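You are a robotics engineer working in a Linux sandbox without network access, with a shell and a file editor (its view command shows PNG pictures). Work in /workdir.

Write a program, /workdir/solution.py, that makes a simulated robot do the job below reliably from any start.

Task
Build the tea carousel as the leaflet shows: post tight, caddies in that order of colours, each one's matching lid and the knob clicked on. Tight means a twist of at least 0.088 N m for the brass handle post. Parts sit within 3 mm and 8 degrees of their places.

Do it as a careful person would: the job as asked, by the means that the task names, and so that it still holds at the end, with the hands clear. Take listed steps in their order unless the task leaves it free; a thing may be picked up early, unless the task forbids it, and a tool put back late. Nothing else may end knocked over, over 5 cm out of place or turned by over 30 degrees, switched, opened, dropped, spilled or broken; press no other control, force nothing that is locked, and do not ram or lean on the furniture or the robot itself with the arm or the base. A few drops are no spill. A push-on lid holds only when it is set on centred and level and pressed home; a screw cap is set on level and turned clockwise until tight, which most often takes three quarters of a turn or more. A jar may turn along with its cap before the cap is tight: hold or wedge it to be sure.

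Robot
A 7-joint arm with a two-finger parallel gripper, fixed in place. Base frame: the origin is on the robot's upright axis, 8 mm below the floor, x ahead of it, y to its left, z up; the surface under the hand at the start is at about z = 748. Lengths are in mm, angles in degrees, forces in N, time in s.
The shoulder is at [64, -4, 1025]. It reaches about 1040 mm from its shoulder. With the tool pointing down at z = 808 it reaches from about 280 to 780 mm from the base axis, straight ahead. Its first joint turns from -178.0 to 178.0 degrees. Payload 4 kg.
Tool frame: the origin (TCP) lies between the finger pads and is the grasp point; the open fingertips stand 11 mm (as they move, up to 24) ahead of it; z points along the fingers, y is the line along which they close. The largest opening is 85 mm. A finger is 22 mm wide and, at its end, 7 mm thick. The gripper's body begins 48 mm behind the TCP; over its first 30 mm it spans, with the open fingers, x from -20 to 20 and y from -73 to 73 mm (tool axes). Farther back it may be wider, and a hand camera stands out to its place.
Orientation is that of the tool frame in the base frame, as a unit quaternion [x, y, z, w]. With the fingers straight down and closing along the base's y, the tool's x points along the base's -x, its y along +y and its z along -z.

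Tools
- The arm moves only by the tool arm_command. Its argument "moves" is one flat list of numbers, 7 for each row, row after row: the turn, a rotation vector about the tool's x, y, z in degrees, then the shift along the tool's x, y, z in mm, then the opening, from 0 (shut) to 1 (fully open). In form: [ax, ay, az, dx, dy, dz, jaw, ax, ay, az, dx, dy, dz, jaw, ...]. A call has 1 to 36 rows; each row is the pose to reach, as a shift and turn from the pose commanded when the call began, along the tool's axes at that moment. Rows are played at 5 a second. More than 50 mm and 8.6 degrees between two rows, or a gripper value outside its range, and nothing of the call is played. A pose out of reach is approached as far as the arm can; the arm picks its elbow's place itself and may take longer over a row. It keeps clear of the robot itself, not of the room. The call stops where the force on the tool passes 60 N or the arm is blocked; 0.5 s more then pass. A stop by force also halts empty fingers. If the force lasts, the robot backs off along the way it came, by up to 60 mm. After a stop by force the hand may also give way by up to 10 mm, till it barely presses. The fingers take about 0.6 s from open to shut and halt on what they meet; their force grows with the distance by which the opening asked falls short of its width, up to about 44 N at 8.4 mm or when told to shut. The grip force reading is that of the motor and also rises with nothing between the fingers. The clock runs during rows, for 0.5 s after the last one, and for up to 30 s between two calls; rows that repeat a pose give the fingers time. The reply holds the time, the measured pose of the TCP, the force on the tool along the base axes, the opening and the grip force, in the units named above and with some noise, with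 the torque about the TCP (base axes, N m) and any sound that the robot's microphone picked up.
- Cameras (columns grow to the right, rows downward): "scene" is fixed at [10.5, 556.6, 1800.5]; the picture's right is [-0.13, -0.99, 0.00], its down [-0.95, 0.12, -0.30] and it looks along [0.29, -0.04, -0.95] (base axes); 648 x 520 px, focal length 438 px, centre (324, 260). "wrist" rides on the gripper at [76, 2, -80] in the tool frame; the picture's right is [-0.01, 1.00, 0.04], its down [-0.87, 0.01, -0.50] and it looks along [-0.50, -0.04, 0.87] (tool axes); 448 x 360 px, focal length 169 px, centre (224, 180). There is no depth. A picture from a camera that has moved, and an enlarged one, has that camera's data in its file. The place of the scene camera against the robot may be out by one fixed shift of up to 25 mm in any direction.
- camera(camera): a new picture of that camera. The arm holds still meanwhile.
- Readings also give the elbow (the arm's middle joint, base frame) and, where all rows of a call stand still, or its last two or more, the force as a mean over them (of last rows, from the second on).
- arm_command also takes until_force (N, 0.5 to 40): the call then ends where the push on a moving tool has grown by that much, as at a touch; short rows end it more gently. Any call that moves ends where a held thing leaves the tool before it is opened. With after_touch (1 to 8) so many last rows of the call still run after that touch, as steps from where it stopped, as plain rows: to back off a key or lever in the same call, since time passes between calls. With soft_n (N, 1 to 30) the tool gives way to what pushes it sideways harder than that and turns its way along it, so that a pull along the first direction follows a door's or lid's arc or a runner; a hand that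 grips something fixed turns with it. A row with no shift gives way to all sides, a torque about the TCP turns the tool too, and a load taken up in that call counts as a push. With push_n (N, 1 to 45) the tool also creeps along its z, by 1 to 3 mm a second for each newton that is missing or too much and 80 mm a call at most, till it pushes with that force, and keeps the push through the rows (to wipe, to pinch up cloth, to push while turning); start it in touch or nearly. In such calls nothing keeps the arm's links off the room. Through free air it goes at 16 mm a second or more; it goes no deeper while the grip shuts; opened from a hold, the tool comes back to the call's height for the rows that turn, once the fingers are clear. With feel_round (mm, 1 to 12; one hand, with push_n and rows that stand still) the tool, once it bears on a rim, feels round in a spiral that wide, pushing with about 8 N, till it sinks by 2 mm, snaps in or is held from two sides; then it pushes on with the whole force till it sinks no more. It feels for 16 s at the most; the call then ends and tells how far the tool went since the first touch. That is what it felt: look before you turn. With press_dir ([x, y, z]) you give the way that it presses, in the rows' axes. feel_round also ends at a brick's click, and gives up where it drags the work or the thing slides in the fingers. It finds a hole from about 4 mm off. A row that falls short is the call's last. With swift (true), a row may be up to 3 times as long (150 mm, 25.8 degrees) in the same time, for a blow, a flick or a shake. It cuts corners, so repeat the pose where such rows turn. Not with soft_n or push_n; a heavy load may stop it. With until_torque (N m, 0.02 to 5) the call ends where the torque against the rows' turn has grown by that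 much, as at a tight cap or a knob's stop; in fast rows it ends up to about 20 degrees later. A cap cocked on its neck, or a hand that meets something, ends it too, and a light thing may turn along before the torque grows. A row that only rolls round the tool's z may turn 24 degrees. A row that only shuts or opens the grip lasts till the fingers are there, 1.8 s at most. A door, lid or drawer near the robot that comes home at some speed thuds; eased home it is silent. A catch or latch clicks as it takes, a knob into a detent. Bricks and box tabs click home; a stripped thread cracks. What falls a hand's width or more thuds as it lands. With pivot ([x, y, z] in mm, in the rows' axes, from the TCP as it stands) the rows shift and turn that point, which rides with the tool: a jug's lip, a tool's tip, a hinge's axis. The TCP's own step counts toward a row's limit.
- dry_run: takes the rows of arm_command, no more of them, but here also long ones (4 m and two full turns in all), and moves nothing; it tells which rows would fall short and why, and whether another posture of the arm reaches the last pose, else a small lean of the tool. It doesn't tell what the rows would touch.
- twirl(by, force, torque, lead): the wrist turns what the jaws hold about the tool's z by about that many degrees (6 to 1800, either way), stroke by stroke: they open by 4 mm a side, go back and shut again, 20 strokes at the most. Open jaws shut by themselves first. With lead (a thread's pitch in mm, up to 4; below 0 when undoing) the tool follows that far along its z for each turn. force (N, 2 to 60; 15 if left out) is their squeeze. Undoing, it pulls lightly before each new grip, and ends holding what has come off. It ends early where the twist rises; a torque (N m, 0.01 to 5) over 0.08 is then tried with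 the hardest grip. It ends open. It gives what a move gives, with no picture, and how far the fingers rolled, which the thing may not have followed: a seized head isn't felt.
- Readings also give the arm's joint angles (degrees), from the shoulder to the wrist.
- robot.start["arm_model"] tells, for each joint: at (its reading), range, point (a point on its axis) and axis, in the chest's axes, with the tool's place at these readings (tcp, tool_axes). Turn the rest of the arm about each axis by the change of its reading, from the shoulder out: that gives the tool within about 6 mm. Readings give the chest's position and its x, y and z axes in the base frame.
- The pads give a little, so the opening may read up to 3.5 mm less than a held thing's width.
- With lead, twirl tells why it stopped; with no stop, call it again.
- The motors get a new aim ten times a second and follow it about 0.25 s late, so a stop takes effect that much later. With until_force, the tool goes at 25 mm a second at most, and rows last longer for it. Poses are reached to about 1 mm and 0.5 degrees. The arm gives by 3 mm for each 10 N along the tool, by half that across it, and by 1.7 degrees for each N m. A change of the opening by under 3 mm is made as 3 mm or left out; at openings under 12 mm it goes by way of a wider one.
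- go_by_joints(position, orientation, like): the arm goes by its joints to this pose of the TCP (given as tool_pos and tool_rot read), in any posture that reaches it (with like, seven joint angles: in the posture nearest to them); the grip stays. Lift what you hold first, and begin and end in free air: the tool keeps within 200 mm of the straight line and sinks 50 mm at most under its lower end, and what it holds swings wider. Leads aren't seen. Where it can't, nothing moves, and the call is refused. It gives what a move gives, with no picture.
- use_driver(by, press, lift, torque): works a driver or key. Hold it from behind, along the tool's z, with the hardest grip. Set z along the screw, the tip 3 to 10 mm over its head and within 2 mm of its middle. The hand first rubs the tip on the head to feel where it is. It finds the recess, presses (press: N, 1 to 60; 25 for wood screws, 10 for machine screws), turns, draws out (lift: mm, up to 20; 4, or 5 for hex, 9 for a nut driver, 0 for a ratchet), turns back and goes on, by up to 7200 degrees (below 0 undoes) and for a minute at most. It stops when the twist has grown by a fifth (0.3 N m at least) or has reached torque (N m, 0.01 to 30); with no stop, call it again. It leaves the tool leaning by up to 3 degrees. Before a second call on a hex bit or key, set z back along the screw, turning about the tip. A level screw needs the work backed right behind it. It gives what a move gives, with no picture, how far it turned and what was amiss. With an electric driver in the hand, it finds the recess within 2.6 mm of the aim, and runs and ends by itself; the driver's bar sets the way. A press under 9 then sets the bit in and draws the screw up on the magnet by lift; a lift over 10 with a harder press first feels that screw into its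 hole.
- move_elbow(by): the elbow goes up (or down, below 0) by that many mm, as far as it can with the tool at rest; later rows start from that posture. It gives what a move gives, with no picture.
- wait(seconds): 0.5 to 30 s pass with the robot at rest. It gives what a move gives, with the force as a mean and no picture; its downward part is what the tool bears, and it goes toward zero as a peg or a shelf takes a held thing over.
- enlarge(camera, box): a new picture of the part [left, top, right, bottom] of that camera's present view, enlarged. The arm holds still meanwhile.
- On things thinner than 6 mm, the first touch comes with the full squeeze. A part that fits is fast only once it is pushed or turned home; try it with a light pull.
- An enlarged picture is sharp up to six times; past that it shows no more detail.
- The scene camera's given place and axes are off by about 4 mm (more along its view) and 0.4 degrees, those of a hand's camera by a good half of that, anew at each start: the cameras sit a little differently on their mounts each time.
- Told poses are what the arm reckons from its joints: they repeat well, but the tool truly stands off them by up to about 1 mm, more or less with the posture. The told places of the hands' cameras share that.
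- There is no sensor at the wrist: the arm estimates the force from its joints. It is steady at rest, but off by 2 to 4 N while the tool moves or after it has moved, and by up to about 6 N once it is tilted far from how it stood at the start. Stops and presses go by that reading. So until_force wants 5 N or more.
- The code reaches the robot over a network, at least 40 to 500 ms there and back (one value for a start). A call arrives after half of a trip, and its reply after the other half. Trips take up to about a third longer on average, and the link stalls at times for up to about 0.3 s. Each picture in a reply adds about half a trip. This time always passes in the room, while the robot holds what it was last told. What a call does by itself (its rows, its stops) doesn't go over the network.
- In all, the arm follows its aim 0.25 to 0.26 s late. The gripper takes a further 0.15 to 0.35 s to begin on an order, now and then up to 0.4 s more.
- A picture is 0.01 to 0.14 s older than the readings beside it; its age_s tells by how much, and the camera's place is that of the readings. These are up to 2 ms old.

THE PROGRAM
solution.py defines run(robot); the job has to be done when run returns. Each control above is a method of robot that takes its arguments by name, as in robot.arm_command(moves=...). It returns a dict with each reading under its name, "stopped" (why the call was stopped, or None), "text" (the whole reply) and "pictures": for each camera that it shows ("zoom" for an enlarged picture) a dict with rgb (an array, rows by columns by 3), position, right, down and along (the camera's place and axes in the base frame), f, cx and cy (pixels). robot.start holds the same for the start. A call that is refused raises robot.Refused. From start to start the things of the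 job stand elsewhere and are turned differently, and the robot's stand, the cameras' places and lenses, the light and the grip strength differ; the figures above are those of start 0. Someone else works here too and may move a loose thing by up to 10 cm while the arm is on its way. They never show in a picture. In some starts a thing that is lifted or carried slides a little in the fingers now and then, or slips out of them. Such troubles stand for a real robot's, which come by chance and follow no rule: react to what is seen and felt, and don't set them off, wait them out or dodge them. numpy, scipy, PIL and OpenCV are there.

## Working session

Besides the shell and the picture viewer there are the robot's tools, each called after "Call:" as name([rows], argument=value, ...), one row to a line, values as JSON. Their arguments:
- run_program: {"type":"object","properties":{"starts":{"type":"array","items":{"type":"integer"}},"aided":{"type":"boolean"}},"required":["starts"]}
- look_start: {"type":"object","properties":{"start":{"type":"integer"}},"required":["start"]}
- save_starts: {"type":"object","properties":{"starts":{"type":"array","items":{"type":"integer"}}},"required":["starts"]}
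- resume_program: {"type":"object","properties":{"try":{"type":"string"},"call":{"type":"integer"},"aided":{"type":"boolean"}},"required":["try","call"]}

Start 0 reads:
t: 0.0
tool_pos: [340.3, 308.3, 1049.6]
tool_rot: [0.0, 1.0, 0.0, -0.001]
force: [0.0, 0.0, 0.0]
moment: [0.0, 0.0, 0.0]
gripper_width: 85.2
gripper_force: 0.1
joint angles: [46.6, 15.3, -1.1, 87.9, 0.2, 76.9, 132.3]
elbow: [139.9, 77.1, 1431.0]
chest position: [0.0, -0.1, 1024.9]
chest axes: [[1.0, 0.0003, 0.0], [-0.0003, 1.0, 0.0], [0.0, 0.0, 1.0]]
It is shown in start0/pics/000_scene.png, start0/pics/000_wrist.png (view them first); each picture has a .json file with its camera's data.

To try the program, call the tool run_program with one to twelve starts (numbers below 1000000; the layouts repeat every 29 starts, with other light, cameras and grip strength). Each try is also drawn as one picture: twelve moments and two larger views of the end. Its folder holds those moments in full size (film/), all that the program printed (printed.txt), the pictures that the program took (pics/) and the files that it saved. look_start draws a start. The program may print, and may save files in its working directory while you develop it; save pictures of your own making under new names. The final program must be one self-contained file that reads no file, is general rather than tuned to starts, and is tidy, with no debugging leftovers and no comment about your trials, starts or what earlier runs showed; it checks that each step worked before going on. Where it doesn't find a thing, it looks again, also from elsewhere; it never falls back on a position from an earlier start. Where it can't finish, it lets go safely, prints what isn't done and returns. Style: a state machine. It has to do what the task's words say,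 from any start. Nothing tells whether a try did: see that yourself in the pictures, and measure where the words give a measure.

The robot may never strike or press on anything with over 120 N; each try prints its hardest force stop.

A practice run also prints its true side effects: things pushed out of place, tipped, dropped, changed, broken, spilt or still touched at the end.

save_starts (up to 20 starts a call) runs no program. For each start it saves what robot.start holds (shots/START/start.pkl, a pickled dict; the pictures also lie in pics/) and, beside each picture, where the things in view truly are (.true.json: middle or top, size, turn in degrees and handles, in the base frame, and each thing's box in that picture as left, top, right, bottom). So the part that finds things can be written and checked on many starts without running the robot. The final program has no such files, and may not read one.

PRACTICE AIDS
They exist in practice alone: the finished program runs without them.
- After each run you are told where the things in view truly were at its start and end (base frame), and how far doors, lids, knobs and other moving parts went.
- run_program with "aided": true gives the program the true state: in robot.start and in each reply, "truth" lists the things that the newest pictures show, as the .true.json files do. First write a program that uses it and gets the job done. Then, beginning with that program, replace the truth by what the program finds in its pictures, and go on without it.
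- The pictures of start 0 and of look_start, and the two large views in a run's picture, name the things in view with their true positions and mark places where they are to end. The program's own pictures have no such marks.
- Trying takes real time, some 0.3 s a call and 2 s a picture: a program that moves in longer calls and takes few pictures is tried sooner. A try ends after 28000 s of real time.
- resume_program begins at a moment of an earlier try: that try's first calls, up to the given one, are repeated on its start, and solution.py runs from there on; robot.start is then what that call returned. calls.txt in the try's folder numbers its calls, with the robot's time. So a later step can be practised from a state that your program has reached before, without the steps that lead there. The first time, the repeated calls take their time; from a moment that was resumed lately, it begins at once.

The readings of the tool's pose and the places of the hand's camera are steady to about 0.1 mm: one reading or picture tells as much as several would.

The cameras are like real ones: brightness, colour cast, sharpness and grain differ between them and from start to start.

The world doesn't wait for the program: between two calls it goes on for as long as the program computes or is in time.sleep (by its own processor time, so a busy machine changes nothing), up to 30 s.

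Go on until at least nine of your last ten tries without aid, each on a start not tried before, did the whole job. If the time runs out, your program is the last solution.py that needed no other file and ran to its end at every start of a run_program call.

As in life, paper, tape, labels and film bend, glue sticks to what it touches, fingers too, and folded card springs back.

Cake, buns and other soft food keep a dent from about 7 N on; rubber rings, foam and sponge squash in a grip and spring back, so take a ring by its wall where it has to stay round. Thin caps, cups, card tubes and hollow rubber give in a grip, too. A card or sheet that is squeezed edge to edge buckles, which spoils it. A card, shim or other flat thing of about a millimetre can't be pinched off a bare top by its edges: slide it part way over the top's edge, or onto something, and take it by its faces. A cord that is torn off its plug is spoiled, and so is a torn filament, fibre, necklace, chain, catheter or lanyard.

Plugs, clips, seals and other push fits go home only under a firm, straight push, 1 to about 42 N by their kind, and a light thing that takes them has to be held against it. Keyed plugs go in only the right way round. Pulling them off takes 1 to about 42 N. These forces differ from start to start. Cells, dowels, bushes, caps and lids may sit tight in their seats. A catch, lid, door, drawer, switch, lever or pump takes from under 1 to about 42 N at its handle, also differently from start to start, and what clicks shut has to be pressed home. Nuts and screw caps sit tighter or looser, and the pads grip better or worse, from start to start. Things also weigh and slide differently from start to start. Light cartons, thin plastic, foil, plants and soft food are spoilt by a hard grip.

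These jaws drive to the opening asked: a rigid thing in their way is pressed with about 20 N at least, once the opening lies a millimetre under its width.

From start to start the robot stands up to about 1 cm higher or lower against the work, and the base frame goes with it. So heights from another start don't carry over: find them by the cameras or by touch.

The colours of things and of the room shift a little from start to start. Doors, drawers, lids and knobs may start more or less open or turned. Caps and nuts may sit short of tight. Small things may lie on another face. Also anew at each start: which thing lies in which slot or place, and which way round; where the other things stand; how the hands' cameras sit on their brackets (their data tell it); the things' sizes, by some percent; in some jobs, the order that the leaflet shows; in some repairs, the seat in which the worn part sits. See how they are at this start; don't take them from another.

```bash
cd /workdir; ls -laR . | head -50; cat start0/pics/*.json; nproc; free -g; python3 -c "import cv2, numpy, scipy; print(cv2.__version__, numpy.__version__, scipy.__version__)"
```

```text
.:
total 16
drwxr-xr-x  4 agent agent 4096 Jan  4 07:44 .
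drwxr-xr-x 22 root  root  4096 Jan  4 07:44 ..
drwxr-xr-x  2 agent agent 4096 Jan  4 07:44 pics
drwxr-xr-x  3 agent agent 4096 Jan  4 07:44 start0

./pics:
total 8
drwxr-xr-x 2 agent agent 4096 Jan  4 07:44 .
drwxr-xr-x 4 agent agent 4096 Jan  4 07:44 ..

./start0:
total 12
drwxr-xr-x 3 agent agent 4096 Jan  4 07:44 .
drwxr-xr-x 4 agent agent 4096 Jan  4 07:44 ..
drwxr-xr-x 2 agent agent 4096 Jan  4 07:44 pics

./start0/pics:
total 836
drwxr-xr-x 2 agent agent   4096 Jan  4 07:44 .
drwxr-xr-x 3 agent agent   4096 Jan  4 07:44 ..
-rw-r--r-- 1 agent agent    196 Jan  1  1970 000_scene.json
-rw-r--r-- 1 agent agent 584177 Jan  1  1970 000_scene.png
-rw-r--r-- 1 agent agent    197 Jan  1  1970 000_wrist.json
-rw-r--r-- 1 agent agent 253293 Jan  1  1970 000_wrist.png
{"position": [10.5, 556.6, 1800.5], "right": [-0.1285, -0.9917, 0.0], "down": [-0.9469, 0.1227, -0.2973], "along": [0.2949, -0.0382, -0.9548], "f": 437.9, "cx": 324.0, "cy": 260.0, "age_s": 0.091}{"position": [265.7, 311.7, 1129.8], "right": [0.0146, 0.9991, -0.0391], "down": [0.8702, 0.0066, 0.4926], "along": [0.4924, -0.0412, -0.8694], "f": 169.0, "cx": 224.0, "cy": 180.0, "age_s": 0.037}2
               total        used        free      shared  buff/cache   available
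Mem:               3           0           3           0           0           3
Swap:              0           0           0
4.12.0 2.3.5 1.16.1
```

View /workdir/start0/pics/000_scene.png

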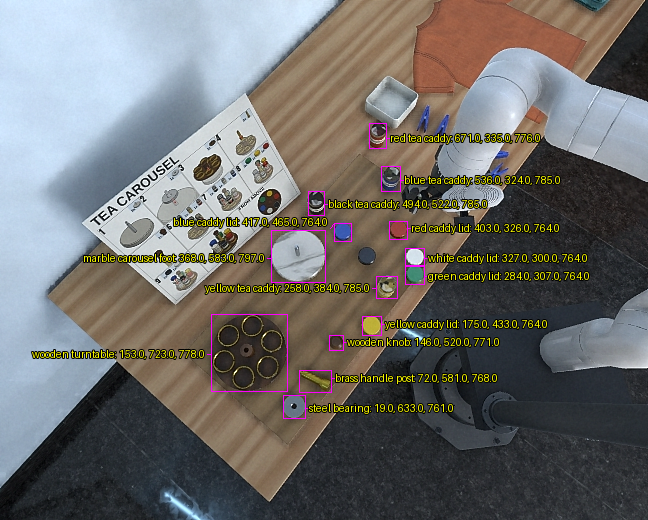

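View /workdir/start0/pics/000_wrist.png

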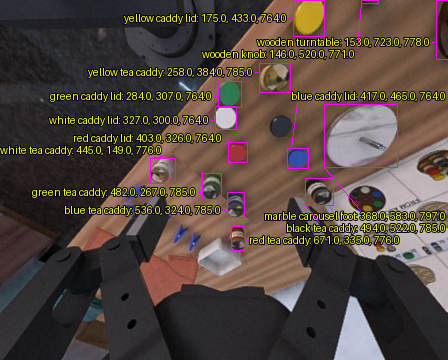

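Call:
save_starts(starts=[0,1,2,3,4,5,6,7,8,9,10,11,12,13,14,15])

```text
shots/0: start.pkl, pics/000_scene.true.json, pics/000_wrist.true.json
shots/1: start.pkl, pics/000_scene.true.json, pics/000_wrist.true.json
shots/2: start.pkl, pics/000_scene.true.json, pics/000_wrist.true.json
shots/3: start.pkl, pics/000_scene.true.json, pics/000_wrist.true.json
shots/4: start.pkl, pics/000_scene.true.json, pics/000_wrist.true.json
shots/5: start.pkl, pics/000_scene.true.json, pics/000_wrist.true.json
shots/6: start.pkl, pics/000_scene.true.json, pics/000_wrist.true.json
shots/7: start.pkl, pics/000_scene.true.json, pics/000_wrist.true.json
shots/8: start.pkl, pics/000_scene.true.json, pics/000_wrist.true.json
shots/9: start.pkl, pics/000_scene.true.json, pics/000_wrist.true.json
shots/10: start.pkl, pics/000_scene.true.json, pics/000_wrist.true.json
shots/11: start.pkl, pics/000_scene.true.json, pics/000_wrist.true.json
shots/12: start.pkl, pics/000_scene.true.json, pics/000_wrist.true.json
shots/13: start.pkl, pics/000_scene.true.json, pics/000_wrist.true.json
start 14: the simulator could not run this start; take another
shots/15: start.pkl, pics/000_scene.true.json, pics/000_wrist.true.json
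```

```bash
cd /workdir; ls -la shots/0 shots/0/pics; cat shots/0/pics/000_scene.true.json; echo; cat shots/0/pics/000_wrist.true.json; python3 -c "
import pickle
s=pickle.load(open('shots/0/start.pkl','rb'))
for k,v in s.items():
    if k!='pictures': print(k,':',v)
for k,v in s['pictures'].items():
    print(k,{a:(b if a!='rgb' else b.shape) for a,b in v.items()})
"
```

```text
shots/0:
total 1476
drwxr-xr-x  3 agent agent    4096 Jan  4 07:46 .
drwxr-xr-x 17 agent agent    4096 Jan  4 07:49 ..
drwxr-xr-x  2 agent agent    4096 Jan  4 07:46 pics
-rw-r--r--  1 agent agent 1497402 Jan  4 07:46 start.pkl

shots/0/pics:
total 824
drwxr-xr-x 2 agent agent   4096 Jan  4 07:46 .
drwxr-xr-x 3 agent agent   4096 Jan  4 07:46 ..
-rw-r--r-- 1 agent agent    196 Jan  1  1970 000_scene.json
-rw-r--r-- 1 agent agent 575591 Jan  1  1970 000_scene.png
-rw-r--r-- 1 agent agent   2748 Jan  1  1970 000_scene.true.json
-rw-r--r-- 1 agent agent    197 Jan  1  1970 000_wrist.json
-rw-r--r-- 1 agent agent 240890 Jan  1  1970 000_wrist.png
-rw-r--r-- 1 agent agent   2735 Jan  1  1970 000_wrist.true.json
{"time_s": 0.0, "things": [{"name": "marble carousel foot", "centre": [368.0, 583.0, 797.0], "size": [132.0, 132.0, 81.0], "yaw": -176.0, "tilt": 0, "foot_top_z": [757.0, 838.0], "box": [271, 230, 325, 282]}, {"name": "steel bearing", "centre": [19.0, 633.0, 761.0], "size": [49.0, 49.0, 8.0], "yaw": 129.0, "tilt": 0, "foot_top_z": [757.0, 764.0], "box": [283, 395, 305, 418]}, {"name": "wooden turntable", "centre": [153.0, 723.0, 778.0], "size": [173.0, 173.0, 41.0], "yaw": 165.0, "tilt": 0, "foot_top_z": [757.0, 798.0], "box": [211, 314, 287, 391]}, {"name": "red tea caddy", "centre": [671.0, 335.0, 776.0], "size": [41.0, 41.0, 57.0], "yaw": -25.0, "tilt": 0, "foot_top_z": [748.0, 805.0], "box":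 [369, 123, 386, 148]}, {"name": "yellow tea caddy", "centre": [258.0, 384.0, 785.0], "size": [41.0, 41.0, 57.0], "yaw": 28.0, "tilt": 0, "foot_top_z": [757.0, 813.0], "box": [376, 276, 397, 298]}, {"name": "green tea caddy", "centre": [482.0, 267.0, 785.0], "size": [41.0, 41.0, 57.0], "yaw": 81.0, "tilt": 0, "foot_top_z": [757.0, 813.0]}, {"name": "blue tea caddy", "centre": [536.0, 324.0, 785.0], "size": [41.0, 41.0, 57.0], "yaw": -169.0, "tilt": 0, "foot_top_z": [757.0, 813.0], "box": [381, 166, 400, 191]}, {"name": "white tea caddy", "centre": [445.0, 149.0, 776.0], "size": [41.0, 41.0, 57.0], "yaw": -165.0, "tilt": 0, "foot_top_z": [748.0, 805.0]}, {"name": "black tea caddy", "centre": [494.0, 522.0, 785.0], "size": [41.0, 41.0, 57.0], "yaw": 54.0, "tilt": 0, "foot_top_z": [757.0, 813.0], "box": [308, 191, 324, 215]}, {"name": "brass handle post", "centre": [72.0, 581.0, 768.0], "size": [26.0, 26.0, 75.0], "yaw": 57.0, "tilt": 95, "foot_top_z": [751.0, 784.0], "box": [299, 370, 331, 392]}, {"name": "wooden knob", "centre": [146.0, 520.0, 771.0], "size": [32.0, 32.0, 29.0], "yaw": 82.0, "tilt": 0, "foot_top_z": [757.0, 786.0], "box": [329, 335, 343, 350]}, {"name": "red caddy lid", "centre": [403.0, 326.0, 764.0], "size": [43.0, 43.0, 15.0], "yaw": -16.0, "tilt": 0, "foot_top_z": [757.0, 771.0], "box": [389, 221, 407, 239]}, {"name": "yellow caddy lid", "centre": [175.0, 433.0, 764.0], "size": [43.0, 43.0, 15.0], "yaw": 35.0, "tilt": 0, "foot_top_z": [757.0, 771.0], "box": [362, 316, 381, 335]}, {"name": "green caddy lid", "centre": [284.0, 307.0, 764.0], "size": [43.0, 43.0, 15.0], "yaw": 60.0, "tilt": 0, "foot_top_z": [757.0, 771.0], "box": [405, 265, 424, 284]}, {"name": "blue caddy lid", "centre": [417.0, 465.0, 764.0], "size": [43.0, 43.0, 15.0], "yaw": 115.0, "tilt":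 0, "foot_top_z": [757.0, 771.0], "box": [334, 223, 351, 241]}, {"name": "white caddy lid", "centre": [327.0, 300.0, 764.0], "size": [43.0, 43.0, 15.0], "yaw": 21.0, "tilt": 0, "foot_top_z": [757.0, 771.0], "box": [405, 248, 424, 266]}]}
{"time_s": 0.0, "things": [{"name": "marble carousel foot", "centre": [368.0, 583.0, 797.0], "size": [132.0, 132.0, 81.0], "yaw": -176.0, "tilt": 0, "foot_top_z": [757.0, 838.0], "box": [324, 104, 397, 167]}, {"name": "steel bearing", "centre": [19.0, 633.0, 761.0], "size": [49.0, 49.0, 8.0], "yaw": 129.0, "tilt": 0, "foot_top_z": [757.0, 764.0]}, {"name": "wooden turntable", "centre": [153.0, 723.0, 778.0], "size": [173.0, 173.0, 41.0], "yaw": 165.0, "tilt": 0, "foot_top_z": [757.0, 798.0], "box": [436, 0, 448, 59]}, {"name": "red tea caddy", "centre": [671.0, 335.0, 776.0], "size": [41.0, 41.0, 57.0], "yaw": -25.0, "tilt": 0, "foot_top_z": [748.0, 805.0], "box": [231, 226, 245, 250]}, {"name": "yellow tea caddy", "centre": [258.0, 384.0, 785.0], "size": [41.0, 41.0, 57.0], "yaw": 28.0, "tilt": 0, "foot_top_z": [757.0, 813.0], "box": [259, 63, 290, 92]}, {"name": "green tea caddy", "centre": [482.0, 267.0, 785.0], "size": [41.0, 41.0, 57.0], "yaw": 81.0, "tilt": 0, "foot_top_z": [757.0, 813.0], "box": [202, 173, 221, 199]}, {"name": "blue tea caddy", "centre": [536.0, 324.0, 785.0], "size": [41.0, 41.0, 57.0], "yaw": -169.0, "tilt": 0, "foot_top_z": [757.0, 813.0], "box": [227, 192, 244, 217]}, {"name": "white tea caddy", "centre": [445.0, 149.0, 776.0], "size": [41.0, 41.0, 57.0], "yaw": -165.0, "tilt": 0, "foot_top_z": [748.0, 805.0], "box": [150, 158, 175, 183]}, {"name": "black tea caddy", "centre": [494.0, 522.0, 785.0], "size": [41.0, 41.0, 57.0], "yaw": 54.0, "tilt": 0, "foot_top_z": [757.0, 813.0], "box": [305, 178, 333, 205]},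 {"name": "brass handle post", "centre": [72.0, 581.0, 768.0], "size": [26.0, 26.0, 75.0], "yaw": 57.0, "tilt": 95, "foot_top_z": [751.0, 784.0]}, {"name": "wooden knob", "centre": [146.0, 520.0, 771.0], "size": [32.0, 32.0, 29.0], "yaw": 82.0, "tilt": 0, "foot_top_z": [757.0, 786.0], "box": [361, 0, 378, 3]}, {"name": "red caddy lid", "centre": [403.0, 326.0, 764.0], "size": [43.0, 43.0, 15.0], "yaw": -16.0, "tilt": 0, "foot_top_z": [757.0, 771.0], "box": [228, 142, 247, 162]}, {"name": "yellow caddy lid", "centre": [175.0, 433.0, 764.0], "size": [43.0, 43.0, 15.0], "yaw": 35.0, "tilt": 0, "foot_top_z": [757.0, 771.0], "box": [293, 0, 324, 36]}, {"name": "green caddy lid", "centre": [284.0, 307.0, 764.0], "size": [43.0, 43.0, 15.0], "yaw": 60.0, "tilt": 0, "foot_top_z": [757.0, 771.0], "box": [218, 81, 241, 107]}, {"name": "blue caddy lid", "centre": [417.0, 465.0, 764.0], "size": [43.0, 43.0, 15.0], "yaw": 115.0, "tilt": 0, "foot_top_z": [757.0, 771.0], "box": [287, 148, 308, 168]}, {"name": "white caddy lid", "centre": [327.0, 300.0, 764.0], "size": [43.0, 43.0, 15.0], "yaw": 21.0, "tilt": 0, "foot_top_z": [757.0, 771.0], "box": [215, 106, 236, 129]}]}stopped : None
text : t: 0.0
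tool_pos: [340.3, 308.3, 1049.6]
tool_rot: [0.0, 1.0, 0.0, -0.001]
force: [0.0, 0.0, 0.0]
moment: [0.0, 0.0, 0.0]
gripper_width: 85.2
gripper_force: 0.1
joint angles: [46.6, 15.3, -1.1, 87.9, 0.2, 76.9, 132.3]
elbow: [139.9, 77.1, 1431.0]
chest position: [0.0, -0.1, 1024.9]
chest axes: [[1.0, 0.0003, 0.0], [-0.0003, 1.0, 0.0], [0.0, 0.0, 1.0]]
t : 0.0
tool_pos : [340.3, 308.3, 1049.6]
tool_rot : [0.0, 1.0, 0.0, -0.001]
force : [0.0, 0.0, 0.0]
moment : [0.0, 0.0, 0.0]
gripper_width : 85.2
gripper_force : 0.1
joint angles : [46.6, 15.3, -1.1, 87.9, 0.2, 76.9, 132.3]
elbow : [139.9, 77.1, 1431.0]
chest position : [0.0, -0.1, 1024.9]
chest axes : [[1.0, 0.0003, 0.0], [-0.0003, 1.0, 0.0], [0.0, 0.0, 1.0]]
arm_model : {'at': [46.62, 15.32, -1.07, 87.85, 0.19, 76.88, 132.27], 'range': [[-175.0, 175.0], [-126.0, 126.0], [-175.0, 175.0], [2.0, 145.0], [-175.0, 175.0], [-117.0, 117.0], [-175.0, 175.0]], 'point': [[60.0, 0.0, -128.4], [63.9, -3.7, 0.0], [106.7, 32.3, 202.9], [140.2, 77.0, 405.8], [272.0, 231.5, 358.4], [341.2, 307.9, 334.2], [340.8, 308.1, 166.8]], 'axis': [[0.0, 0.0, 1.0], [-0.7269, 0.6868, 0.0], [-0.1815, -0.1921, -0.9645], [-0.7391, 0.6735, 0.005], [-0.655, -0.7205, 0.2278], [-0.7397, 0.673, 0.0018], [0.0019, -0.0006, 1.0]], 'slides': [False, False, False, False, False, False, False], 'tcp': [340.5, 308.2, 24.7], 'tool_axes': [[-1.0, 0.0005, 0.0019], [0.0005, 1.0, 0.0006], [-0.0019, 0.0006, -1.0]]}
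scene {'position': array([  10.5,  556.6, 1800.5]), 'right': array([-0.1285, -0.9917,  0.    ]), 'down': array([-0.9469,  0.1227, -0.2973]), 'along': array([ 0.2949, -0.0382, -0.9548]), 'f': 437.9, 'cx': 324.0, 'cy': 260.0, 'age_s': 0.091, 'rgb': (520, 648, 3)}
wrist {'position': array([ 265.7,  311.7, 1129.8]), 'right': array([ 0.0146,  0.9991, -0.0391]), 'down': array([0.8702, 0.0066, 0.4926]), 'along': array([ 0.4924, -0.0412, -0.8694]), 'f': 169.0, 'cx': 224.0, 'cy': 180.0, 'age_s': 0.037, 'rgb': (360, 448, 3)}
```

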